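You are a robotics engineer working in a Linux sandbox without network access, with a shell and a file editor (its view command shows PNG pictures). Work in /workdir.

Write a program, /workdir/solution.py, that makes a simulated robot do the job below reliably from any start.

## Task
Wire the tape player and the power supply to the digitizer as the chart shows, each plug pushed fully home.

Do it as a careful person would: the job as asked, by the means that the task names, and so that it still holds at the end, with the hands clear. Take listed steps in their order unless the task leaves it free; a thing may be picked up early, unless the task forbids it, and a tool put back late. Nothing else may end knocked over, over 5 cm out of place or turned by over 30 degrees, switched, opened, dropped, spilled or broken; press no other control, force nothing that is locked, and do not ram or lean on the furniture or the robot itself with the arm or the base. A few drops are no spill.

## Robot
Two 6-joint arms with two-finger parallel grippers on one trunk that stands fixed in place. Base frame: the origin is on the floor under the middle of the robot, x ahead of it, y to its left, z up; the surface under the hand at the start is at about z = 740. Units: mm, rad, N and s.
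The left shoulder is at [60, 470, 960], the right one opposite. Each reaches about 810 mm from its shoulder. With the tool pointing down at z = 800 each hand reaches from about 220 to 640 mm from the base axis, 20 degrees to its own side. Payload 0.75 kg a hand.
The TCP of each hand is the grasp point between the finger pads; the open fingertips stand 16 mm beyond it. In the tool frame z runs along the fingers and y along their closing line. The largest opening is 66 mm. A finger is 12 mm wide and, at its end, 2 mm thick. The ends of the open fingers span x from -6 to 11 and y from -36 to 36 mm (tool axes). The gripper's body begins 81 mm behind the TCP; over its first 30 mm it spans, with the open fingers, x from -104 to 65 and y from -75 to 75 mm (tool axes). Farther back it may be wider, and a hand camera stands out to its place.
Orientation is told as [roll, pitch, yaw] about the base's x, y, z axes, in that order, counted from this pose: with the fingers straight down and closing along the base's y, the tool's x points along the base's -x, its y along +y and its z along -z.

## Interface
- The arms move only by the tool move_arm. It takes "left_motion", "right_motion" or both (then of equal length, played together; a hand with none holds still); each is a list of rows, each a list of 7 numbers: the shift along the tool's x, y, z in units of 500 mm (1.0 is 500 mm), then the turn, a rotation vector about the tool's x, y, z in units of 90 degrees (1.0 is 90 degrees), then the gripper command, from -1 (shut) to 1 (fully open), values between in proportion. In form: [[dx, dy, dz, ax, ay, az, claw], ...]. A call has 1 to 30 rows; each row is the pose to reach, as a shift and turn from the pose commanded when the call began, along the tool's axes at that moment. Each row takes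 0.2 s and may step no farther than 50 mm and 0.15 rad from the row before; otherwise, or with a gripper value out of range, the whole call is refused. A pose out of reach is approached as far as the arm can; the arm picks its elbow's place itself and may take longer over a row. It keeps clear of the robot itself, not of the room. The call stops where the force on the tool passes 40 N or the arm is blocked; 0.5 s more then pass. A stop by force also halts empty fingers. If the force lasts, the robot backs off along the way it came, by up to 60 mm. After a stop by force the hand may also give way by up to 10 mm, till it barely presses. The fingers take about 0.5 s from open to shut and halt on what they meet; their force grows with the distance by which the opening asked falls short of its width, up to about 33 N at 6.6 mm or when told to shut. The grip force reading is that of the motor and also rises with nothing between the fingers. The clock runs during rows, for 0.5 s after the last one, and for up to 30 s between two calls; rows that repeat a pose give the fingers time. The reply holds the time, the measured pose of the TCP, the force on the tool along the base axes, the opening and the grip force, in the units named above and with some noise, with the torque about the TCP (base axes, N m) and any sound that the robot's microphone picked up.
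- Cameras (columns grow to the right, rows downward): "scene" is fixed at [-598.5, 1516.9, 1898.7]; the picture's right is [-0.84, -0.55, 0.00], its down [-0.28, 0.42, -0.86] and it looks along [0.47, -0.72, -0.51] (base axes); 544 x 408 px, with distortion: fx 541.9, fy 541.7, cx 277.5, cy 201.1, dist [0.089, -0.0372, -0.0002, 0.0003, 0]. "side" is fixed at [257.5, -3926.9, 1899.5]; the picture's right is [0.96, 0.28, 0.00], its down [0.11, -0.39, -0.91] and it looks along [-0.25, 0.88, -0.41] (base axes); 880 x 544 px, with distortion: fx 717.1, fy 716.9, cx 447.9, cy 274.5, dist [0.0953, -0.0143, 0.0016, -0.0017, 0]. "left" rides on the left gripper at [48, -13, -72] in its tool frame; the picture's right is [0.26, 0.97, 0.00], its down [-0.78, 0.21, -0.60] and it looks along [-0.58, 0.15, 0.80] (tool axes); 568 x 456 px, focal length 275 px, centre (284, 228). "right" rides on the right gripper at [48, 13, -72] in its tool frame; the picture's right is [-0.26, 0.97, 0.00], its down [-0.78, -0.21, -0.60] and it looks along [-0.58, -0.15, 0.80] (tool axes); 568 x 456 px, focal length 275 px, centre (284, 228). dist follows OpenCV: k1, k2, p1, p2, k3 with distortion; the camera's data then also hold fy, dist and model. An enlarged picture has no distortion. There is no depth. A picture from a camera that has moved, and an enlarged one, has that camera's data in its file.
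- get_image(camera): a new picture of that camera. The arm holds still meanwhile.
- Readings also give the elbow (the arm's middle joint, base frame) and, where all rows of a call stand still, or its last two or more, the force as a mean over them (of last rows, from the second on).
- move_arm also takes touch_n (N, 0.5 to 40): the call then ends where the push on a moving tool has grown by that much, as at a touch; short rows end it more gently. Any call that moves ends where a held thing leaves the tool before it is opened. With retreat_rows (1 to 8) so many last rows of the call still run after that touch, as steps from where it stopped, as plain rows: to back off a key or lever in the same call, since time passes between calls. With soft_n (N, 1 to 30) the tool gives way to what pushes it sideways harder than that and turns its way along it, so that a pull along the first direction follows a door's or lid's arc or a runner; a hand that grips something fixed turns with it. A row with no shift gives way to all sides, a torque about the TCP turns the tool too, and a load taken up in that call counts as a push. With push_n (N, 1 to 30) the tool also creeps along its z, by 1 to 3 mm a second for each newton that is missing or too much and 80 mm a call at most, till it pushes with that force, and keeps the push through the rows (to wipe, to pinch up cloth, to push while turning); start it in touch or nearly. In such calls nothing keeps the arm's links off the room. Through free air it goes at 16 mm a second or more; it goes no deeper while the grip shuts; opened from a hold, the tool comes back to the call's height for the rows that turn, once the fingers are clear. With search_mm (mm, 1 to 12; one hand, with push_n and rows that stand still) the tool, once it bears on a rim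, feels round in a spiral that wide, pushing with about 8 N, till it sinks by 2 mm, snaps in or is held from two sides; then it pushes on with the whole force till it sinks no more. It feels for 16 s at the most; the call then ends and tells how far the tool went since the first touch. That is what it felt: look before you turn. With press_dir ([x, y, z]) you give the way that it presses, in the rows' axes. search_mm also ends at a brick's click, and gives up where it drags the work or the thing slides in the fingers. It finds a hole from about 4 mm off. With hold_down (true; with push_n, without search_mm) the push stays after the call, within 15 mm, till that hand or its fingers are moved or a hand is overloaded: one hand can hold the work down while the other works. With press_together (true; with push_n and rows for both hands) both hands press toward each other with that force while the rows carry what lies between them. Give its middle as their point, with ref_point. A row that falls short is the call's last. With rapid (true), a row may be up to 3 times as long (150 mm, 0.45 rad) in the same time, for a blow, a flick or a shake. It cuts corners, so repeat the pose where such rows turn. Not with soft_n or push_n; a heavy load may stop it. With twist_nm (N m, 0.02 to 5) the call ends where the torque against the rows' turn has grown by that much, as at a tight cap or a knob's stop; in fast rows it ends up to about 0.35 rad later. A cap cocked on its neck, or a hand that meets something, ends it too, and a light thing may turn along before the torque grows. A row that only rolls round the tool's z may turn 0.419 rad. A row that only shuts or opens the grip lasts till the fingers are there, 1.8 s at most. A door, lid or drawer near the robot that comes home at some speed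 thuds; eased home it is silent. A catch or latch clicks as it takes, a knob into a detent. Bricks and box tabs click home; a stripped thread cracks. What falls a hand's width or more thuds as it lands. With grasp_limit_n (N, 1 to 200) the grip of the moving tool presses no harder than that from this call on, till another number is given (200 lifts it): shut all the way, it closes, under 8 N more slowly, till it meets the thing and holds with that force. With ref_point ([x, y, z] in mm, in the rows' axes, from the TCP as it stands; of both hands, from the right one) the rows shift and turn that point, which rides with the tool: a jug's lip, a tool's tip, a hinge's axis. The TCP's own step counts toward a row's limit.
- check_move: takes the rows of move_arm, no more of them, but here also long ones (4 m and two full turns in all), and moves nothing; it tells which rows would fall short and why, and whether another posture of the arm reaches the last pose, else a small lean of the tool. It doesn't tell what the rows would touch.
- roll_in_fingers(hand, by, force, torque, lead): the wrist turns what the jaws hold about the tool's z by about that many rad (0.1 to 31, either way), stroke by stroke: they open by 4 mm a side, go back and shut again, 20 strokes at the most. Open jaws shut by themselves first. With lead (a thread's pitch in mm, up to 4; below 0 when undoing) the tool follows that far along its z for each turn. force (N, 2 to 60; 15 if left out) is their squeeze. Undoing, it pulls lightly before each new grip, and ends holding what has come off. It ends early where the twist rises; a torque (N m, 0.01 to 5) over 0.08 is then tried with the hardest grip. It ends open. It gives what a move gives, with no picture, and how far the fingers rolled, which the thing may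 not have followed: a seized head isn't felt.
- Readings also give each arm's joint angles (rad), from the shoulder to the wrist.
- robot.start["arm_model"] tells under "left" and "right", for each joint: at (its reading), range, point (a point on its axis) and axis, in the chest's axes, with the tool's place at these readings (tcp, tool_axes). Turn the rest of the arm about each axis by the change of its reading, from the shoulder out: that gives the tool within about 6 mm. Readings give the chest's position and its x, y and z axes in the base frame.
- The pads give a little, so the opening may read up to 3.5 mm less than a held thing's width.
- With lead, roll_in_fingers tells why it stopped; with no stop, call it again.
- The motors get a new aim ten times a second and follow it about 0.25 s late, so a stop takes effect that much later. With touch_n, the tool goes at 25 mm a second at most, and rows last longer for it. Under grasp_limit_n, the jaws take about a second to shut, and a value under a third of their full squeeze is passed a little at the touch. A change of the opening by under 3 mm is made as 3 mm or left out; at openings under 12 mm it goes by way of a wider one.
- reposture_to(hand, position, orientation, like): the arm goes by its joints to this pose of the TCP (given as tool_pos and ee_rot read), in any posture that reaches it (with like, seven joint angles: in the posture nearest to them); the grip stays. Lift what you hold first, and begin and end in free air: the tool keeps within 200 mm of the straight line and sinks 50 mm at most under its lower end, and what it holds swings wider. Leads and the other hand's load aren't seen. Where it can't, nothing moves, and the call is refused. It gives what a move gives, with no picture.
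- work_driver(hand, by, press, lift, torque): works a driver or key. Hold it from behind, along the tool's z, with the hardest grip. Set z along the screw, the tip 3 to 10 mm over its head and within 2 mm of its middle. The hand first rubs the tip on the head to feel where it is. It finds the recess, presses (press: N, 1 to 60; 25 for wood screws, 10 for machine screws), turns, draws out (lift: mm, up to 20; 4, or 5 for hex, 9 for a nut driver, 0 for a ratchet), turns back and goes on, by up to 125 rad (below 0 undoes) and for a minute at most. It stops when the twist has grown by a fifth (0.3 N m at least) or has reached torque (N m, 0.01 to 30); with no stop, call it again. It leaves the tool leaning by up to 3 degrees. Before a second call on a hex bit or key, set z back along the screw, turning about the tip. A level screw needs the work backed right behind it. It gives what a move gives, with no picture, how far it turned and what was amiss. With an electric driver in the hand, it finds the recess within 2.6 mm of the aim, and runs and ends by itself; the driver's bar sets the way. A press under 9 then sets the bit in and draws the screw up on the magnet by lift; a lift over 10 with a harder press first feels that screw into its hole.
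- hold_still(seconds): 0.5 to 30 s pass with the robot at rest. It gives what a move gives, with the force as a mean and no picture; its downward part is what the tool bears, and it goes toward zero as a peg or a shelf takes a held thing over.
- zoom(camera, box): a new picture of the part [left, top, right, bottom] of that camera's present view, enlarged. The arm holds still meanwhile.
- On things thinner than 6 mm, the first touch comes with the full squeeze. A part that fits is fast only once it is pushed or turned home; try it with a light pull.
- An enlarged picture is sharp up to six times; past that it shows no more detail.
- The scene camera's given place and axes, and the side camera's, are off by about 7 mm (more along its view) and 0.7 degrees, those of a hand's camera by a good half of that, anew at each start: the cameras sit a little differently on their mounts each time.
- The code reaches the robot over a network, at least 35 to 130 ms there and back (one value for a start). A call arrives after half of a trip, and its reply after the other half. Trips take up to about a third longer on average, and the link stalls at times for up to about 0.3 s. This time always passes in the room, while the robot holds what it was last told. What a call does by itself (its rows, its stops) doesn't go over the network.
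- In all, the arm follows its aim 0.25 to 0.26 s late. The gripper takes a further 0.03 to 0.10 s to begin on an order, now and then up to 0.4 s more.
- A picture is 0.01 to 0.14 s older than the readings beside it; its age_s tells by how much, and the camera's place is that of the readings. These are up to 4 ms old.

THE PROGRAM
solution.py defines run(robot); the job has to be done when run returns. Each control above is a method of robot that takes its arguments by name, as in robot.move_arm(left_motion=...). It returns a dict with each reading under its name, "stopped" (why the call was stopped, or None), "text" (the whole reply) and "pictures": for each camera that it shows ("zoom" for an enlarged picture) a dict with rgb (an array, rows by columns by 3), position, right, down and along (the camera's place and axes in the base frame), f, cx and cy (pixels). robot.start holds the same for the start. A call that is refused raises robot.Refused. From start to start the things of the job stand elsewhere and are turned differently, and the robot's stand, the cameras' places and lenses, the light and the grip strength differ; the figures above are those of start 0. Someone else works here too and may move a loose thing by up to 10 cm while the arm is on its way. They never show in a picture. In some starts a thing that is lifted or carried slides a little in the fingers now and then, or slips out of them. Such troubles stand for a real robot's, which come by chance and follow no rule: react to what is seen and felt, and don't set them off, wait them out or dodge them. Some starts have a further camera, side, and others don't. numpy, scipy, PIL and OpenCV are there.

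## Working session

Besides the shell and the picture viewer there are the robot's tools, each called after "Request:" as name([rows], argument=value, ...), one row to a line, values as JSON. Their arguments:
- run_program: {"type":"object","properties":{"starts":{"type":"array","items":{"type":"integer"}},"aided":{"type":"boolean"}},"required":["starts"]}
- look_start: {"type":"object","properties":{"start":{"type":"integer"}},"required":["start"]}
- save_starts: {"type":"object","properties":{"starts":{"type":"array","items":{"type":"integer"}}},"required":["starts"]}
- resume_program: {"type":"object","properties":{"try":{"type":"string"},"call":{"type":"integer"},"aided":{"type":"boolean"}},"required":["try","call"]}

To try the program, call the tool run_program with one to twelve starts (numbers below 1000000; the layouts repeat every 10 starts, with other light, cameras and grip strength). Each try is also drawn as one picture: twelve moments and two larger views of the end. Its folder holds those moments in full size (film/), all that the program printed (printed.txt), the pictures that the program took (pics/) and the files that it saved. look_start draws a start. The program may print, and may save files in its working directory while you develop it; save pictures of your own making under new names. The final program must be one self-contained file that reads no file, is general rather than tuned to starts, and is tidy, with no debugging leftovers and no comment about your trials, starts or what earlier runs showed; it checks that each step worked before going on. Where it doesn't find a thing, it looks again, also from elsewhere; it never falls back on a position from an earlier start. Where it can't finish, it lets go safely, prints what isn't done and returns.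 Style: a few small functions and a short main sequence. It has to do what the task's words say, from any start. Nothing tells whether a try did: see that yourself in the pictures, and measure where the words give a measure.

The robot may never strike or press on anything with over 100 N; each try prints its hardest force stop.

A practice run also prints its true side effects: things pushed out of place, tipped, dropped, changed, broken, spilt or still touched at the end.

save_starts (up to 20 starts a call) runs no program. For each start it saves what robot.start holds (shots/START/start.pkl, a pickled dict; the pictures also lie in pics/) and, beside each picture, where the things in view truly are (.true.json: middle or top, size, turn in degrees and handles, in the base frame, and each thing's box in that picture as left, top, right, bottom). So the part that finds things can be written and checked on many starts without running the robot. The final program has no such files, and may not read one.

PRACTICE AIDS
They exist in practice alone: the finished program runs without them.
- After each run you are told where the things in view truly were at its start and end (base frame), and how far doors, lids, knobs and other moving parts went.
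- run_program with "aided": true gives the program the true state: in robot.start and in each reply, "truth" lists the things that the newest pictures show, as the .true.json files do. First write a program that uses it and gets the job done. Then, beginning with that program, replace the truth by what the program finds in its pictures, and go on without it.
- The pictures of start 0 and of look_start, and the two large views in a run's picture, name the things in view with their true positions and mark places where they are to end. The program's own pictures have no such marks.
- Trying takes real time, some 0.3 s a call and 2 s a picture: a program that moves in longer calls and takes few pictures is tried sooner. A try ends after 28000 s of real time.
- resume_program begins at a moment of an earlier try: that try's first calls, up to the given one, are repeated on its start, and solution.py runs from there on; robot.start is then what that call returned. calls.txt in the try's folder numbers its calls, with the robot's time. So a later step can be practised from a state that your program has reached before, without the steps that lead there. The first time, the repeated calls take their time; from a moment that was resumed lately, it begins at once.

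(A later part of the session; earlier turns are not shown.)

Request:
run_program(starts=[30,31,32,33,34,35,36,37,38,39,48,57], aided=true)

```text
start 30: the program ran to its end; ended at 934 s after 626 calls; force stops 0; side effects: none; picture: runs/037_start30/film.png
truly, at the start (base frame, mm): yellow lead middle [413.0, 141.0, 743.0]; yellow plug middle [440.0, 353.0, 746.0], turned -7.0 degrees; yellow plug middle [384.0, -71.0, 746.0], turned 172.0 degrees; white lead middle [366.0, 146.0, 743.0]; white plug middle [393.0, 388.0, 746.0], turned -7.0 degrees; white plug middle [328.0, -94.0, 747.0], turned 173.0 degrees; red lead middle [339.0, 120.0, 743.0]; red plug middle [309.0, 402.0, 746.0], turned 11.0 degrees; red plug middle [369.0, -163.0, 746.0], turned 12.0 degrees; black lead middle [435.0, -137.0, 743.0]; black plug middle [423.0, 55.0, 746.0], turned -179.0 degrees; black plug middle [447.0, -328.0, 746.0], turned 174.0 degrees; digitizer middle [559.0, -67.0, 777.0], turned -88.0 degrees; power supply middle [576.0, -305.0, 777.0], turned -106.0 degrees; tape player middle [619.0, 282.0, 785.0], turned -83.0 degrees
truly, at the end (base frame, mm): yellow lead middle [438.0, 3.0, 777.0]; yellow plug middle [497.0, 146.0, 785.0], turned -81.0 degrees; yellow plug middle [485.0, -2.0, 785.0], turned -80.0 degrees; white lead middle [379.0, 62.0, 761.0]; white plug middle [492.0, 191.0, 785.0], turned 53.0 degrees; white plug middle [494.0, -45.0, 785.0], turned 104.0 degrees; red lead middle [373.0, 54.0, 758.0]; red plug middle [486.0, 236.0, 785.0], turned -84.0 degrees; red plug middle [505.0, -89.0, 785.0], turned -79.0 degrees; black lead middle [433.0, -173.0, 767.0]; black plug middle [517.0, -152.0, 785.0], turned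 98.0 degrees; black plug middle [495.0, -286.0, 785.0], turned 75.0 degrees
All plugs are home.

start 31: the program ran to its end; ended at 2656 s after 1664 calls; force stops 1, the hardest at 40 N; side effects: none; picture: runs/037_start31/film.png
truly, at the start (base frame, mm): yellow lead middle [436.0, 22.0, 743.0]; yellow plug middle [456.0, 222.0, 746.0], turned 14.0 degrees; yellow plug middle [362.0, -175.0, 746.0], turned 163.0 degrees; white lead middle [403.0, 86.0, 743.0]; white plug middle [366.0, 324.0, 746.0], turned -174.0 degrees; white plug middle [436.0, -151.0, 746.0], turned -3.0 degrees; red lead middle [322.0, -81.0, 743.0]; red plug middle [381.0, 197.0, 747.0], turned -152.0 degrees; red plug middle [264.0, -359.0, 746.0], turned -8.0 degrees; black lead middle [352.0, -91.0, 743.0]; black plug middle [434.0, 68.0, 747.0], turned -57.0 degrees; black plug middle [331.0, -278.0, 746.0], turned 174.0 degrees; tape player middle [614.0, 219.0, 785.0], turned -91.0 degrees; digitizer middle [563.0, -119.0, 777.0], turned -94.0 degrees; power supply middle [514.0, -343.0, 777.0], turned -118.0 degrees
truly, at the end (base frame, mm): yellow lead middle [427.0, -33.0, 762.0]; yellow plug middle [473.0, 103.0, 785.0], turned -91.0 degrees; yellow plug middle [511.0, -66.0, 785.0], turned -67.0 degrees; white lead middle [406.0, 23.0, 762.0]; white plug middle [474.0, 148.0, 785.0], turned -90.0 degrees; white plug middle [530.0, -106.0, 785.0], turned -66.0 degrees; red lead middle [401.0, -2.0, 758.0]; red plug middle [475.0, 193.0, 785.0], turned 86.0 degrees; red plug middle [549.0, -147.0, 785.0], turned 116.0 degrees; black lead middle [429.0, -250.0, 769.0]; black plug middle [574.0, -207.0, 785.0], turned -65.0 degrees; black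 plug middle [447.0, -313.0, 785.0], turned -117.0 degrees; power supply middle [523.0, -350.0, 777.0], turned -116.0 degrees
All plugs are home.

start 32: the program ran to its end; ended at 3210 s after 2014 calls; force stops 3, the hardest at 40 N; side effects: vt digitizer was pushed out of place; picture: runs/037_start32/film.png
truly, at the start (base frame, mm): yellow lead middle [388.0, -55.0, 743.0]; yellow plug middle [534.0, 101.0, 746.0], turned -49.0 degrees; yellow plug middle [245.0, -215.0, 746.0], turned 137.0 degrees; white lead middle [418.0, 74.0, 743.0]; white plug middle [621.0, 209.0, 747.0], turned -63.0 degrees; white plug middle [215.0, -60.0, 746.0], turned 124.0 degrees; red lead middle [486.0, 96.0, 743.0]; red plug middle [667.0, 316.0, 746.0], turned -36.0 degrees; red plug middle [306.0, -123.0, 746.0], turned -33.0 degrees; black lead middle [370.0, -141.0, 743.0]; black plug middle [534.0, -58.0, 746.0], turned -79.0 degrees; black plug middle [241.0, -280.0, 746.0], turned 143.0 degrees; digitizer middle [477.0, -202.0, 777.0], turned -130.0 degrees; power supply middle [351.0, -370.0, 777.0], turned -132.0 degrees
truly, at the end (base frame, mm): yellow lead middle [515.0, -133.0, 764.0]; yellow plug middle [578.0, -16.0, 785.0], turned -129.0 degrees; yellow plug middle [607.0, -290.0, 785.0], turned -144.0 degrees; white lead middle [513.0, -147.0, 782.0]; white plug middle [606.0, 18.0, 785.0], turned 53.0 degrees; white plug middle [571.0, -317.0, 785.0], turned 38.0 degrees; red lead middle [499.0, -110.0, 760.0]; red plug middle [634.0, 54.0, 785.0], turned -129.0 degrees; red plug middle [535.0, -344.0, 785.0], turned -144.0 degrees; black lead middle [387.0, -277.0, 767.0]; black plug middle [480.0, -376.0, 784.0],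 turned -142.0 degrees; black plug middle [290.0, -312.0, 784.0], turned -137.0 degrees; power supply middle [352.0, -370.0, 777.0], turned -133.0 degrees; wiring chart middle [589.0, -595.0, 882.0], turned -143.0 degrees; digitizer middle [596.0, -401.0, 777.0], turned -143.0 degrees
Not done: too many steps went wrong. Empty or not seen to be home: black on the digitizer.

start 33: the program ran to its end; ended at 2460 s after 1557 calls; force stops 1, the hardest at 40 N; side effects: vt digitizer was pushed out of place; picture: runs/037_start33/film.png
truly, at the start (base frame, mm): yellow lead middle [551.0, 146.0, 746.0]; yellow plug middle [716.0, 274.0, 746.0], turned -48.0 degrees; yellow plug middle [353.0, 88.0, 748.0], turned 105.0 degrees; white lead middle [413.0, 109.0, 743.0]; white plug middle [624.0, 232.0, 747.0], turned -71.0 degrees; white plug middle [205.0, -19.0, 746.0], turned 123.0 degrees; red lead middle [469.0, 135.0, 744.0]; red plug middle [688.0, 313.0, 746.0], turned 131.0 degrees; red plug middle [274.0, -64.0, 746.0], turned -31.0 degrees; black lead middle [361.0, 22.0, 744.0]; black plug middle [452.0, 189.0, 746.0], turned 143.0 degrees; black plug middle [281.0, -151.0, 746.0], turned -27.0 degrees; power supply middle [326.0, -291.0, 777.0], turned -143.0 degrees; digitizer middle [496.0, -163.0, 777.0], turned -130.0 degrees
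truly, at the end (base frame, mm): yellow lead middle [471.0, -45.0, 763.0]; yellow plug middle [396.0, -71.0, 747.0], turned -148.0 degrees; yellow plug middle [609.0, -168.0, 785.0], turned -135.0 degrees; white lead middle [514.0, -10.0, 763.0]; white plug middle [637.0, 47.0, 785.0], turned -124.0 degrees; white plug middle [575.0, -198.0, 785.0], turned 44.0 degrees; red lead middle [439.0, -25.0, 752.0]; red plug middle [457.0, 174.0, 747.0], turned -96.0 degrees; red plug middle [541.0, -228.0, 785.0], turned -140.0 degrees; black lead middle [376.0, -172.0, 766.0]; black plug middle [491.0, -268.0, 785.0], turned -127.0 degrees; black plug middle [283.0, -232.0, 785.0], turned -141.0 degrees; power supply middle [334.0, -300.0, 777.0], turned -143.0 degrees; wiring chart middle [565.0, -510.0, 882.0], turned -144.0 degrees
Not done: too many steps went wrong. Empty or not seen to be home: red on the tape player, yellow on the tape player.

start 34: the program ran to its end; ended at 1517 s after 913 calls; force stops 2, the hardest at 40 N; side effects: none; picture: runs/037_start34/film.png
truly, at the start (base frame, mm): yellow lead middle [523.0, 97.0, 743.0]; yellow plug middle [660.0, 259.0, 746.0], turned -37.0 degrees; yellow plug middle [356.0, -36.0, 746.0], turned 122.0 degrees; white lead middle [384.0, 144.0, 743.0]; white plug middle [549.0, 323.0, 746.0], turned -42.0 degrees; white plug middle [218.0, -35.0, 746.0], turned 137.0 degrees; red lead middle [469.0, 89.0, 743.0]; red plug middle [633.0, 320.0, 746.0], turned -31.0 degrees; red plug middle [292.0, -133.0, 746.0], turned -34.0 degrees; black lead middle [412.0, -81.0, 743.0]; black plug middle [577.0, 16.0, 746.0], turned 117.0 degrees; black plug middle [245.0, -176.0, 746.0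], turned 103.0 degrees; digitizer middle [459.0, -216.0, 777.0], turned -131.0 degrees; power supply middle [286.0, -384.0, 777.0], turned -149.0 degrees
truly, at the end (base frame, mm): yellow lead middle [423.0, -71.0, 778.0]; yellow plug middle [570.0, -34.0, 785.0], turned -132.0 degrees; yellow plug middle [462.0, -122.0, 785.0], turned -131.0 degrees; white lead middle [420.0, -33.0, 762.0]; white plug middle [599.0, 1.0, 785.0], turned -134.0 degrees; white plug middle [432.0, -155.0, 785.0], turned -133.0 degrees; red lead middle [410.0, 36.0, 749.0]; red plug middle [577.0, 253.0, 747.0], turned -46.0 degrees; red plug middle [402.0, -188.0, 785.0], turned -134.0 degrees; black lead middle [297.0, -193.0, 776.0]; black plug middle [243.0, -311.0, 785.0], turned -151.0 degrees; black plug middle [357.0, -235.0, 785.0], turned -132.0 degrees; power supply middle [286.0, -384.0, 777.0], turned -149.0 degrees; wiring chart middle [508.0, -461.0, 882.0], turned -141.0 degrees; digitizer middle [473.0, -232.0, 777.0], turned -132.0 degrees
Not done: too many steps went wrong. Empty or not seen to be home: red on the tape player, white on the tape player.

start 35: the program ran to its end; ended at 3441 s after 2318 calls; force stops 2, the hardest at 40 N; side effects: vt digitizer was pushed out of place; picture: runs/037_start35/film.png
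truly, at the start (base frame, mm): yellow lead middle [547.0, 111.0, 743.0]; yellow plug middle [719.0, 237.0, 746.0], turned -50.0 degrees; yellow plug middle [363.0, 1.0, 746.0], turned 117.0 degrees; white lead middle [470.0, 170.0, 743.0]; white plug middle [638.0, 347.0, 746.0], turned -30.0 degrees; white plug middle [302.0, -7.0, 746.0], turned 134.0 degrees; red lead middle [446.0, 97.0, 743.0]; red plug middle [649.0, 296.0, 746.0], turned -42.0 degrees; red plug middle [242.0, -101.0, 746.0], turned -42.0 degrees; black lead middle [431.0, -18.0, 743.0]; black plug middle [595.0, 81.0, 746.0], turned -56.0 degrees; black plug middle [270.0, -123.0, 746.0], turned 127.0 degrees; digitizer middle [502.0, -199.0, 777.0], turned -138.0 degrees; power supply middle [382.0, -386.0, 777.0], turned -151.0 degrees
truly, at the end (base frame, mm): yellow lead middle [515.0, -99.0, 779.0]; yellow plug middle [558.0, 47.0, 785.0], turned -132.0 degrees; yellow plug middle [600.0, -225.0, 785.0], turned -110.0 degrees; white lead middle [400.0, -246.0, 759.0]; white plug middle [426.0, -155.0, 747.0], turned -112.0 degrees; white plug middle [584.0, -266.0, 785.0], turned 69.0 degrees; red lead middle [512.0, -75.0, 757.0]; red plug middle [623.0, 111.0, 785.0], turned 44.0 degrees; red plug middle [568.0, -308.0, 785.0], turned -153.0 degrees; black lead middle [456.0, -268.0, 778.0]; black plug middle [347.0, -314.0, 785.0], turned -161.0 degrees; black plug middle [541.0, -366.0, 785.0], turned -119.0 degrees; power supply middle [384.0, -390.0, 777.0], turned -151.0 degrees
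Not done: too many steps went wrong. Empty or not seen to be home: white on the tape player, white on the digitizer, red on the digitizer, black on the digitizer.

start 36: the program ran to its end; ended at 1423 s after 1001 calls; force stops 1, the hardest at 40 N; side effects: none; picture: runs/037_start36/film.png
truly, at the start (base frame, mm): yellow lead middle [419.0, 92.0, 744.0]; yellow plug middle [415.0, 302.0, 746.0], turned 11.0 degrees; yellow plug middle [419.0, -120.0, 746.0], turned -175.0 degrees; white lead middle [367.0, 211.0, 744.0]; white plug middle [434.0, 445.0, 746.0], turned 167.0 degrees; white plug middle [314.0, -27.0, 746.0], turned -13.0 degrees; red lead middle [423.0, 122.0, 743.0]; red plug middle [350.0, 396.0, 746.0], turned -173.0 degrees; red plug middle [486.0, -153.0, 746.0], turned 0.0 degrees; black lead middle [439.0, -47.0, 743.0]; black plug middle [460.0, 144.0, 746.0], turned 179.0 degrees; black plug middle [433.0, -237.0, 746.0], turned -172.0 degrees; power supply middle [554.0, -305.0, 777.0], turned -115.0 degrees; digitizer middle [605.0, -76.0, 777.0], turned -82.0 degrees; tape player middle [624.0, 257.0, 785.0], turned -88.0 degrees
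truly, at the end (base frame, mm): yellow lead middle [464.0, -9.0, 755.0]; yellow plug middle [414.0, 172.0, 747.0], turned 2.0 degrees; yellow plug middle [591.0, -25.0, 785.0], turned -75.0 degrees; white lead middle [451.0, 23.0, 752.0]; white plug middle [402.0, 247.0, 747.0], turned -177.0 degrees; white plug middle [604.0, -69.0, 784.0], turned 117.0 degrees; red lead middle [416.0, 117.0, 744.0]; red plug middle [350.0, 393.0, 747.0], turned 17.0 degrees; red plug middle [487.0, -158.0, 747.0], turned -117.0 degrees; black lead middle [506.0, -143.0, 762.0]; black plug middle [649.0, -167.0, 786.0], turned 116.0 degrees; black plug middle [429.0, -249.0, 747.0], turned 7.0 degrees; power supply middle [554.0, -305.0, 777.0], turned -115.0 degrees
Not done: too many steps went wrong. Empty or not seen to be home: red on the tape player, white on the tape player, yellow on the tape player, red on the digitizer, black on the power supply, black on the digitizer.

start 37: the program ran to its end; ended at 1488 s after 1030 calls; force stops 0; side effects: none; picture: runs/037_start37/film.png
truly, at the start (base frame, mm): yellow lead middle [478.0, 220.0, 743.0]; yellow plug middle [459.0, 433.0, 746.0], turned 5.0 degrees; yellow plug middle [495.0, 7.0, 746.0], turned -176.0 degrees; white lead middle [307.0, -21.0, 743.0]; white plug middle [316.0, 223.0, 746.0], turned -2.0 degrees; white plug middle [296.0, -265.0, 746.0], turned 177.0 degrees; red lead middle [423.0, 87.0, 743.0]; red plug middle [429.0, 369.0, 746.0], turned 176.0 degrees; red plug middle [475.0, -185.0, 746.0], turned 25.0 degrees; black lead middle [399.0, -123.0, 743.0]; black plug middle [427.0, 67.0, 746.0], turned 172.0 degrees; black plug middle [371.0, -312.0, 746.0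], turned -1.0 degrees; digitizer middle [600.0, -69.0, 777.0], turned -88.0 degrees; power supply middle [583.0, -289.0, 777.0], turned -91.0 degrees
truly, at the end (base frame, mm): yellow lead middle [454.0, 77.0, 763.0]; yellow plug middle [566.0, -5.0, 785.0], turned -80.0 degrees; yellow plug middle [525.0, 146.0, 785.0], turned -90.0 degrees; white lead middle [443.0, 93.0, 772.0]; white plug middle [527.0, 191.0, 785.0], turned 76.0 degrees; white plug middle [571.0, -50.0, 785.0], turned -85.0 degrees; red lead middle [432.0, 59.0, 757.0]; red plug middle [528.0, 236.0, 785.0], turned -33.0 degrees; red plug middle [578.0, -95.0, 785.0], turned -87.0 degrees; black lead middle [455.0, -199.0, 763.0]; black plug middle [584.0, -160.0, 785.0], turned 100.0 degrees; black plug middle [499.0, -290.0, 784.0], turned -116.0 degrees
All plugs are home.

start 38: the program ran to its end; ended at 1330 s after 786 calls; force stops 1, the hardest at 40 N; side effects: none; picture: runs/037_start38/film.png
truly, at the start (base frame, mm): yellow lead middle [447.0, -150.0, 743.0]; yellow plug middle [570.0, 25.0, 746.0], turned -35.0 degrees; yellow plug middle [323.0, -325.0, 746.0], turned 144.0 degrees; white lead middle [449.0, 35.0, 744.0]; white plug middle [588.0, 235.0, 746.0], turned -36.0 degrees; white plug middle [300.0, -156.0, 746.0], turned 136.0 degrees; red lead middle [409.0, -26.0, 743.0]; red plug middle [588.0, 179.0, 746.0], turned 157.0 degrees; red plug middle [205.0, -219.0, 746.0], turned -40.0 degrees; black lead middle [384.0, -175.0, 743.0]; black plug middle [508.0, -29.0, 746.0], turned 137.0 degrees; black plug middle [260.0, -321.0, 746.0], turned 129.0 degrees; digitizer middle [492.0, -325.0, 777.0], turned -141.0 degrees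; power supply middle [349.0, -464.0, 777.0], turned -134.0 degrees; wiring chart middle [573.0, -569.0, 882.0], turned -134.0 degrees
truly, at the end (base frame, mm): yellow lead middle [363.0, -206.0, 753.0]; yellow plug middle [351.0, -329.0, 747.0], turned -123.0 degrees; yellow plug middle [516.0, -232.0, 785.0], turned -145.0 degrees; white lead middle [445.0, -38.0, 753.0]; white plug middle [543.0, 169.0, 747.0], turned -41.0 degrees; white plug middle [480.0, -259.0, 785.0], turned -144.0 degrees; red lead middle [533.0, -97.0, 757.0]; red plug middle [656.0, -34.0, 785.0], turned -138.0 degrees; red plug middle [444.0, -286.0, 785.0], turned -144.0 degrees; black lead middle [282.0, -286.0, 765.0]; black plug middle [391.0, -323.0, 785.0], turned -143.0 degrees; black plug middle [288.0, -405.0, 785.0], turned -135.0 degrees; power supply middle [349.0, -464.0, 777.0], turned -134.0 degrees; digitizer middle [505.0, -343.0, 777.0], turned -143.0 degrees; wiring chart middle [573.0, -569.0, 882.0], turned -134.0 degrees
Not done: too many steps went wrong. Empty or not seen to be home: white on the tape player, yellow on the tape player, red on the tape player.

start 39: the program ran to its end; ended at 1554 s after 964 calls; force stops 0; side effects: none; picture: runs/037_start39/film.png
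truly, at the start (base frame, mm): yellow lead middle [418.0, 174.0, 743.0]; yellow plug middle [445.0, 386.0, 746.0], turned -5.0 degrees; yellow plug middle [389.0, -37.0, 746.0], turned 172.0 degrees; white lead middle [408.0, 19.0, 744.0]; white plug middle [361.0, 249.0, 746.0], turned 33.0 degrees; white plug middle [384.0, -222.0, 746.0], turned 175.0 degrees; red lead middle [320.0, 38.0, 743.0]; red plug middle [346.0, 321.0, 746.0], turned -1.0 degrees; red plug middle [293.0, -245.0, 746.0], turned -1.0 degrees; black lead middle [424.0, -126.0, 743.0]; black plug middle [459.0, 63.0, 746.0], turned 166.0 degrees; black plug middle [388.0, -314.0, 746.0], turned 162.0 degrees; tape player middle [632.0, 264.0, 785.0], turned -91.0 degrees; digitizer middle [595.0, -70.0, 777.0], turned -90.0 degrees; power supply middle [544.0, -271.0, 777.0], turned -89.0 degrees
truly, at the end (base frame, mm): yellow lead middle [454.0, 8.0, 769.0]; yellow plug middle [493.0, 145.0, 785.0], turned -89.0 degrees; yellow plug middle [540.0, -5.0, 785.0], turned -95.0 degrees; white lead middle [439.0, 32.0, 769.0]; white plug middle [494.0, 191.0, 785.0], turned -91.0 degrees; white plug middle [541.0, -50.0, 785.0], turned -89.0 degrees; red lead middle [402.0, 55.0, 759.0]; red plug middle [494.0, 235.0, 785.0], turned 84.0 degrees; red plug middle [541.0, -95.0, 785.0], turned 89.0 degrees; black lead middle [444.0, -156.0, 767.0]; black plug middle [541.0, -159.0, 784.0], turned 77.0 degrees; black plug middle [460.0, -271.0, 785.0], turned -85.0 degrees
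All plugs are home.

start 48: the program ran to its end; ended at 1618 s after 1178 calls; force stops 0; side effects: vt digitizer was pushed out of place; picture: runs/037_start48/film.png
truly, at the start (base frame, mm): yellow lead middle [447.0, -150.0, 743.0]; yellow plug middle [570.0, 25.0, 746.0], turned -35.0 degrees; yellow plug middle [323.0, -325.0, 746.0], turned 144.0 degrees; white lead middle [449.0, 35.0, 744.0]; white plug middle [588.0, 236.0, 746.0], turned -36.0 degrees; white plug middle [300.0, -156.0, 746.0], turned 136.0 degrees; red lead middle [409.0, -26.0, 743.0]; red plug middle [588.0, 180.0, 746.0], turned 157.0 degrees; red plug middle [206.0, -219.0, 746.0], turned -40.0 degrees; black lead middle [384.0, -175.0, 743.0]; black plug middle [508.0, -29.0, 746.0], turned 137.0 degrees; black plug middle [260.0, -321.0, 746.0], turned 129.0 degrees; digitizer middle [492.0, -324.0, 777.0], turned -141.0 degrees; power supply middle [349.0, -464.0, 777.0], turned -134.0 degrees
truly, at the end (base frame, mm): yellow lead middle [566.0, -377.0, 747.0]; yellow plug middle [539.0, -211.0, 747.0], turned -148.0 degrees; yellow plug middle [520.0, -355.0, 748.0], turned 163.0 degrees; white lead middle [591.0, -277.0, 745.0]; white plug middle [528.0, -116.0, 747.0], turned 38.0 degrees; white plug middle [457.0, -354.0, 747.0], turned 132.0 degrees; red lead middle [432.0, -115.0, 743.0]; red plug middle [636.0, 10.0, 747.0], turned -19.0 degrees; red plug middle [200.0, -219.0, 747.0], turned 148.0 degrees; black lead middle [563.0, -381.0, 756.0]; black plug middle [493.0, -513.0, 784.0], turned -59.0 degrees; black plug middle [479.0, -240.0, 747.0], turned 58.0 degrees; power supply middle [343.0, -471.0, 777.0], turned -142.0 degrees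; digitizer middle [485.0, -629.0, 777.0], turned 133.0 degrees
Not done: too many steps went wrong. Empty or not seen to be home: red on the tape player, white on the tape player, yellow on the tape player, yellow on the digitizer, white on the digitizer, red on the digitizer, black on the power supply.

start 57: the program ran to its end; ended at 848 s after 534 calls; force stops 0; side effects: none; picture: runs/037_start57/film.png
truly, at the start (base frame, mm): yellow lead middle [478.0, 220.0, 743.0]; yellow plug middle [459.0, 433.0, 746.0], turned 5.0 degrees; yellow plug middle [495.0, 7.0, 746.0], turned -176.0 degrees; white lead middle [307.0, -21.0, 743.0]; white plug middle [316.0, 223.0, 746.0], turned -2.0 degrees; white plug middle [296.0, -265.0, 746.0], turned 177.0 degrees; red lead middle [423.0, 87.0, 743.0]; red plug middle [429.0, 369.0, 746.0], turned 176.0 degrees; red plug middle [475.0, -185.0, 746.0], turned 25.0 degrees; black lead middle [399.0, -123.0, 743.0]; black plug middle [427.0, 67.0, 746.0], turned 172.0 degrees; black plug middle [371.0, -312.0, 746.0], turned -1.0 degrees; digitizer middle [600.0, -69.0, 777.0], turned -88.0 degrees; tape player middle [659.0, 260.0, 785.0], turned -93.0 degrees; power supply middle [583.0, -289.0, 777.0], turned -91.0 degrees
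truly, at the end (base frame, mm): yellow lead middle [409.0, 67.0, 763.0]; yellow plug middle [516.0, 147.0, 785.0], turned -91.0 degrees; yellow plug middle [518.0, 1.0, 785.0], turned 97.0 degrees; white lead middle [405.0, 75.0, 762.0]; white plug middle [518.0, 192.0, 785.0], turned 6.0 degrees; white plug middle [523.0, -44.0, 785.0], turned -90.0 degrees; red lead middle [404.0, 69.0, 757.0]; red plug middle [520.0, 237.0, 785.0], turned 76.0 degrees; black lead middle [424.0, -199.0, 763.0]; black plug middle [532.0, -153.0, 785.0], turned 92.0 degrees; black plug middle [498.0, -288.0, 785.0], turned -91.0 degrees
All plugs are home.
```

```bash
cd /workdir && cat dev/nn.py && grep -h "^.\{0,12\}push " runs/037_start30/printed.txt | head -20; head -c 1500 runs/037_start30/printed.txt
```

```text
"compact notes: nn.py RUNDIR [from [to]]"
import sys,re
L=open(sys.argv[1]+'/notes.txt').read().split('\n'); a=int(sys.argv[2]) if len(sys.argv)>2 else 0; b=int(sys.argv[3]) if len(sys.argv)>3 else 1e9
out=[];cur=''
for l in L:
    m=re.match(r'\[(\d+)\] (\S+)(.*)',l)
    if not m: out.append(cur); cur=l[:150]; continue
    i,k,r=int(m[1]),m[2],m[3]
    if not a<=i<=b or k in('saw','STEP'): continue
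    num=lambda s:[float(x) for x in re.findall(r'-?\d+\.?\d*(?:e-?\d+)?',s)]
    if k=='tip':
        v=num(r); cur+=f' {v[0]:.1f}'+(f'({v[1]:.0f},{v[2]:.0f})' if max(abs(v[1]),abs(v[2]))>1.3 and v[0]>-6 else '')+(f'<{v[5]:.0f}>' if abs(v[5])>1.6 else '')
    elif k=='push': v=num(r); cur+=f' p{v[0]:.0f}'+(f'd{v[1]:.0f}' if v[1] else '')+f':{v[2]:.1f}'+(f'({v[3]:.0f},{v[4]:.0f})' if max(abs(v[3]),abs(v[4]))>2 else '')
    elif k=='heard': cur+=r.upper()
    elif k=='back': v=num(r); cur+=f' back{v[0]:.0f}@{v[1]:.0f}'
    elif k=='held': v=num(r); cur+=f' h{v[2]:.1f}'
    elif k=='steady': v=num(r); cur+=f' STEADY{r.split()[0][0]}({v[0]:.0f},{v[1]:.0f},{v[2]:.0f};F{v[5]:.0f})'
    elif k=='roll': cur+=f' roll{num(r)[0]:.0f}'
    elif k=='find':
        v=num(r); cur+=' find'+(f'({v[0]:.0f},{v[1]},{v[2]},d={v[3]:.0f},{v[4]:.0f})' if v[1]<.7 or max(abs(v[3]),abs(v[4]))>3 else '')
    elif k=='gap': v=num(r); cur+=f' gap[{r.split()[0][:3]} {re.search("red|white|yellow|black",r)[0][0]}]{-v[4]:.1f}'+(f'q{v[3]}' if v[3]<.7 else '')
    elif k in('JOB','PULL','calibration','TRIAL'): out.append(cur); cur=f'[{i}] {k} '+re.sub(r'(\d)\.\d*',r'\1',r.replace('746.7','')).strip()
    else: cur+=f' |[{i}] {k}{r[:70]}|'
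out.append(cur); print('\n'.join(o for o in out if o))
All plugs are home.
```

```bash
cd /workdir && cat src/a_base.py
```

```text
"""Wire the tape player and the power supply to the digitizer as the chart shows.

The arms first calibrate their joints and cameras on the boxes. Each plug is then found,
gripped, measured in the fingers, lined up with its jack by eye, pushed home and checked.
Lengths are in mm, angles in rad, and poses are 4 x 4 matrices in the base frame.
"""
import collections
import contextlib
import itertools

import cv2
import numpy as np
from scipy.spatial.distance import cdist
from scipy.spatial.transform import Rotation

DEG = np.pi / 180
UP = np.array([0., 0., 1.])


class Trouble(Exception):
    """A step did not work and has to be done over."""


class OutOfReach(Trouble):
    """No arm gets there."""


class Lost(Trouble):
    """A box is not where it was."""

    def __init__(self, box):
        super().__init__(f"the {box.name} is not where it was")
        self.box = box


# ---------------------------------------------------------------- poses

def pose(position=(0, 0, 0), turn=(0, 0, 0)):
    """The pose with this position and rotation vector."""
    T = np.eye(4)
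    T[:3, :3], T[:3, 3] = cv2.Rodrigues(np.array(turn, float))[0], position
    return T


def pose_of_axes(position, axes):
    return pose(position, Rotation.from_matrix(np.transpose(axes)).as_rotvec())


def inv(T):
    return np.linalg.inv(T)


def carry(T, points):
    return points @ T[:3, :3].T + T[:3, 3]


def twist(T):
    """Position and rotation vector of a pose, as six numbers."""
    return np.r_[T[:3, 3], Rotation.from_matrix(T[:3, :3]).as_rotvec()]


def moved(T, step):
    """The pose after a shift and turn along its own axes."""
    return T @ pose(step[:3], step[3:])


def adjoint(T):
    """Maps small steps along the axes of T to the frame that T is given in."""
    R = T[:3, :3]
    return np.block([[R, np.cross(T[:3, 3], R.T).T], [0 * R, R]])


def level(position, yaw):
    """An upright frame whose x axis has this heading."""
    return pose(position, UP * yaw)


def heading(v):
    return np.arctan2(v[1], v[0])


def wrap(angle):
    return (angle + np.pi) % (2 * np.pi) - np.pi


def unit(v):
    return v / np.maximum(np.linalg.norm(v, axis=-1, keepdims=True), 1e-9)


def hand(position, yaw, pitch=0., roll=0.):
    """A tool pose: fingers down, leaning by pitch toward the heading yaw."""
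    return level(position, yaw) @ pose(turn=(roll, 0, 0)) @ pose(turn=(0, np.pi - pitch, 0))


def raised(T, dz):
    return pose(UP * dz) @ T


def spread(mm, degrees):
    """Standard deviations for the six numbers of a twist."""
    return np.r_[np.ones(3) * mm, np.ones(3) * degrees * DEG]


# ---------------------------------------------------------------- arms

JOINTS = [0, 1, 3, 4, 5, 6]
OPENING, HAND_LENGTH, ARM_LENGTH = 66., 199.7, 604.
PICTURE, FOCAL_LENGTH = np.array([568, 456]), 275.
ARM_PLAY = np.r_[np.array([1, 1, 1, 1.5, 1.5, 2.5]) * DEG, spread((2.5, 2.5, 6), .4)]
STILL = np.array([.5, .5, .7, 1.2, 1.2, 2.5]) / 1000
STIFFNESS = np.array([150, 265, 310, 53, 190, 50]) * 1000


class Arm:
    """One arm with its calibration: the tilt of its stand, joint offsets and the camera's mount."""

    def __init__(self, robot, side):
        start, model = robot.start, robot.start["arm_model"][side]
        chest = np.array(start["chest position"])
        self.robot, self.side, self.reply = robot, side, start
        self.home = np.array(model["at"])[JOINTS]
        self.limits = np.array(model["range"])[JOINTS]
        self.points = np.array(model["point"])[JOINTS] + chest
        self.axes = unit(np.array(model["axis"])[JOINTS])
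        self.home_tool = pose_of_axes(model["tcp"] + chest, model["tool_axes"])
        self.shoulder = self.points[1]
        self.stand, self.offset, self.sag = np.eye(4), np.zeros(6), np.zeros(6)
        self.aim = self.joint_readings()
        self.given_mount = inv(self.tool_reading()) @ camera_reading(start["pictures"][side])
        self.mount = self.given_mount
        self.opening, self.heard, self.astray = OPENING, "", False

    def chain(self, q):
        """Tool pose, a point on each joint's axis, and the Jacobian in the tool's axes."""
        T, points, axes = self.stand, [], []
        for point, axis, angle in zip(self.points, self.axes, q - self.home):
            points.append(carry(T, point))
            axes.append(T[:3, :3] @ axis)
            joint = pose(turn=axis * angle)
            joint[:3, 3] = point - joint[:3, :3] @ point
            T = T @ joint
        T = T @ self.home_tool
        points, axes, R = np.array(points), np.array(axes), T[:3, :3]
        return T, points, np.hstack([np.cross(axes, T[:3, 3] - points) @ R, axes @ R]).T

    def tool_at(self, q):
        return self.chain(q)[0]

    def solve(self, target, q=None):
        """Joint angles for a tool pose, with the elbow up; None if it is out of reach."""
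        if q is None:
            azimuth = heading(target[:3, 3] - HAND_LENGTH * target[:3, 2] - self.shoulder)
            here = heading(self.home_tool[:3, 3] - self.shoulder)
            roll = wrap(heading(np.cross(target[:3, 1], UP)) - azimuth)
            q = np.array([self.home[0] + self.axes[0, 2] * wrap(azimuth - here), .4, 1.5, 0, 1.1,
                          roll * np.sign(self.axes[5, 2])])
        if np.linalg.norm(target[:3, 3] - HAND_LENGTH * target[:3, 2] - carry(self.stand, self.shoulder)) > ARM_LENGTH:
            return None
        scale = np.array([1, 1, 1, 200, 200, 200])
        for _ in range(40):
            T, _, J = self.chain(q)
            error, J = twist(inv(T) @ target) * scale, J * scale[:, None]
            if np.abs(error).max() < .01:
                return q
            step = np.linalg.solve(J.T @ J + 4 * np.eye(6), J.T @ error)
            q = q + step * min(1, .4 / np.abs(step).max())
        return None

    def read(self, name):
        return np.array(self.reply[f"{self.side}_{name}"])

    def tool_reading(self):
        turn = Rotation.from_euler("xyz", self.read("ee_rot")).as_rotvec()
        return self.stand @ pose(self.read("tool_pos"), turn) @ pose(turn=(0, np.pi, 0))

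    def joint_readings(self):
        """The joint readings, freed of their rounding by the finer reading of the tool."""
        rounded = self.read("joint angles")[JOINTS]
        T, _, J = self.chain(rounded)
        J = J / spread(.1, .05)[:, None]
        error = twist(inv(T) @ self.tool_reading()) / spread(.1, .05)
        return rounded + np.linalg.solve(J.T @ J + np.eye(6) / .0005 ** 2, J.T @ error)

    def joints(self):
        return self.joint_readings() + self.offset

    def tool(self):
        return self.tool_at(self.joints())

    def call(self, control, aim, **arguments):
        """Use a control that sends the joints to this aim, and keep its reply and what was heard."""
        try:
            self.reply = control(**arguments)
        except self.robot.Refused as refusal:
            raise Trouble(refusal) from None
        self.heard += self.reply.get("heard", "")
        self.aim, self.astray = aim, self.astray or "out of reach" in self.reply["text"]
        if self.reply["stopped"]:
            self.aim = self.joint_readings()
            raise Trouble(self.reply["stopped"])

    def rows_between(self, a, b, stride):
        """The step between two near postures, as a share of what one row may take."""
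        step = twist(inv(self.tool_at(a)) @ self.tool_at(b)).reshape(2, 3)
        return max(np.linalg.norm(step, axis=1) / (stride, .135))

    def send(self, path):
        """Command these joint angles, a row each, or more where the step is too long for one."""
        units = np.r_[[500] * 3, [np.pi / 2] * 3]
        path = [q for a, b in zip([self.aim + self.offset, *path], path)
                for q in np.linspace(a, b, int(self.rows_between(a, b, 43)) + 2)[1:]]
        for i in range(0, len(path), 30):
            start, aims = inv(self.tool_at(self.aim)), np.array(path[i:i + 30]) - self.offset
            rows = [[*twist(start @ self.tool_at(q)) / units, 2 * self.opening / OPENING - 1] for q in aims]
            self.call(self.robot.move_arm, aims[-1], **{f"{self.side}_motion": np.array(rows).tolist()})

    def follow(self, postures, stride=40.):
        """Command a smooth way through these joint angles, at most stride mm a row."""
        corners = np.array([self.aim + self.offset, *postures])
        fine = np.vstack([corners[:1]] + [np.linspace(a, b, 9)[1:] for a, b in zip(corners, corners[1:])])
        length = np.cumsum([0] + [self.rows_between(a, b, stride) + 1e-6 for a, b in zip(fine, fine[1:])])
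        times = np.linspace(0, 1, int(1.5 * length[-1]) + 2)[1:]
        way = np.r_[3 * times ** 2 - 2 * times ** 3, 1, 1] * length[-1]
        self.send(np.transpose([np.interp(way, length, angles) for angles in fine.T]))

    def friction(self, q):
        """Middle and half width of the band by which the command can lead the joints at rest."""
        joints = self.chain(q)[1]
        reach = np.linalg.norm((joints[4] - joints[1])[:2])
        return (self.sag + np.array([0, 8 - .069 * reach, -6, 0, 0, 0]) / 1000,
                np.array([2.3, 7 + .028 * reach, 4.5, 2, 2.7, 2.2]) / 1000)

    def move(self, postures, stride):
        """Go through these joint angles, leading by what friction takes."""
        before, path = self.joints(), []
        for a, b in zip([before, *postures], postures):
            way = np.where(np.abs(b - a) > STILL, np.sign(b - a), 0)
            middle, band = self.friction(b)
            path += [a + middle + way * band, b + middle + way * band]
        self.follow(path, stride)
        self.sag = np.clip(self.sag + .4 * np.abs(way) * np.clip(b - self.joints(), -.008, .008), -.015, .015)

    def posture(self, target, near):
        q = self.solve(target, near)
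        if q is None:
            raise OutOfReach(f"the {self.side} arm can't reach")
        return q

    def glide(self, target, stride=15.):
        """Move the tool to a pose along a straight line."""
        start, postures = self.tool(), [self.joints()]
        step = twist(inv(start) @ target)
        for part in np.linspace(0, 1, int(np.linalg.norm(step[:3]) / 25) + 2)[1:]:
            postures.append(self.posture(moved(start, step * part), postures[-1]))
        self.move(postures[1:], stride)

    def lead(self, shift, force, point):
        """The command for a small shift of the tool against friction, and against a force at a point of it."""
        q = self.joints()
        T, _, J = self.chain(q)
        shift, force, (middle, band) = shift @ T[:3, :3], force @ T[:3, :3], self.friction(q)
        rates = np.linalg.solve(J, np.r_[unit(shift), 0, 0, 0])
        return (q + middle + np.clip(rates / .0005, -1, 1) * band + np.linalg.norm(shift) * rates
                + np.r_[force, np.cross(point, force)] @ J / STIFFNESS)

    def settle(self, target, points, tolerance, tries=6):
        """Bring the tool to a pose, till these points of it are within the tolerance; gives what is left."""
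        def miss():
            return np.linalg.norm((carry(self.tool(), points) - carry(target, points)) / tolerance, axis=-1).max()
        for _ in range(tries):
            if miss() < 1 or self.astray:
                break
            self.glide(target, stride=10)
        return miss()

    def grip(self, opening):
        """Set the fingers with the arm at rest; gives the width that they stop at."""
        self.opening = opening
        self.send([self.aim + self.offset] * 5)
        return float(self.read("grip_width"))

    def reposture(self, q):
        """Let the robot find its own way to these joint angles."""
        T = inv(self.stand) @ self.tool_at(q - self.offset)
        turn = Rotation.from_matrix((T @ pose(turn=(0, np.pi, 0)))[:3, :3]).as_euler("xyz")
        self.call(self.robot.reposture_to, q - self.offset, hand=self.side, position=T[:3, 3].tolist(),
                  orientation=turn.tolist(), like=np.insert(q - self.offset, 2, 0).tolist())
        self.astray = False

    def look(self, box=None):
        """A picture from the hand's camera, enlarged if a box is given."""
        if box is None:
            picture = self.robot.get_image(camera=self.side)["pictures"][self.side]
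        else:
            picture = self.robot.zoom(camera=self.side, box=[int(v) for v in box])["pictures"]["zoom"]
        return View(self, picture)

    def look_at(self, point, zoom):
        """A picture enlarged so many times round a point."""
        x, y, z = carry(inv(self.tool() @ self.mount), point)
        half = PICTURE / zoom / 2
        middle = np.clip(PICTURE / 2 + FOCAL_LENGTH * np.array([x, y]) / max(z, 1), half, PICTURE - half)
        return self.look((*(middle - half), *(middle + half)))


def camera_reading(picture):
    return pose_of_axes(picture["position"], [picture[k] for k in ("right", "down", "along")])
```

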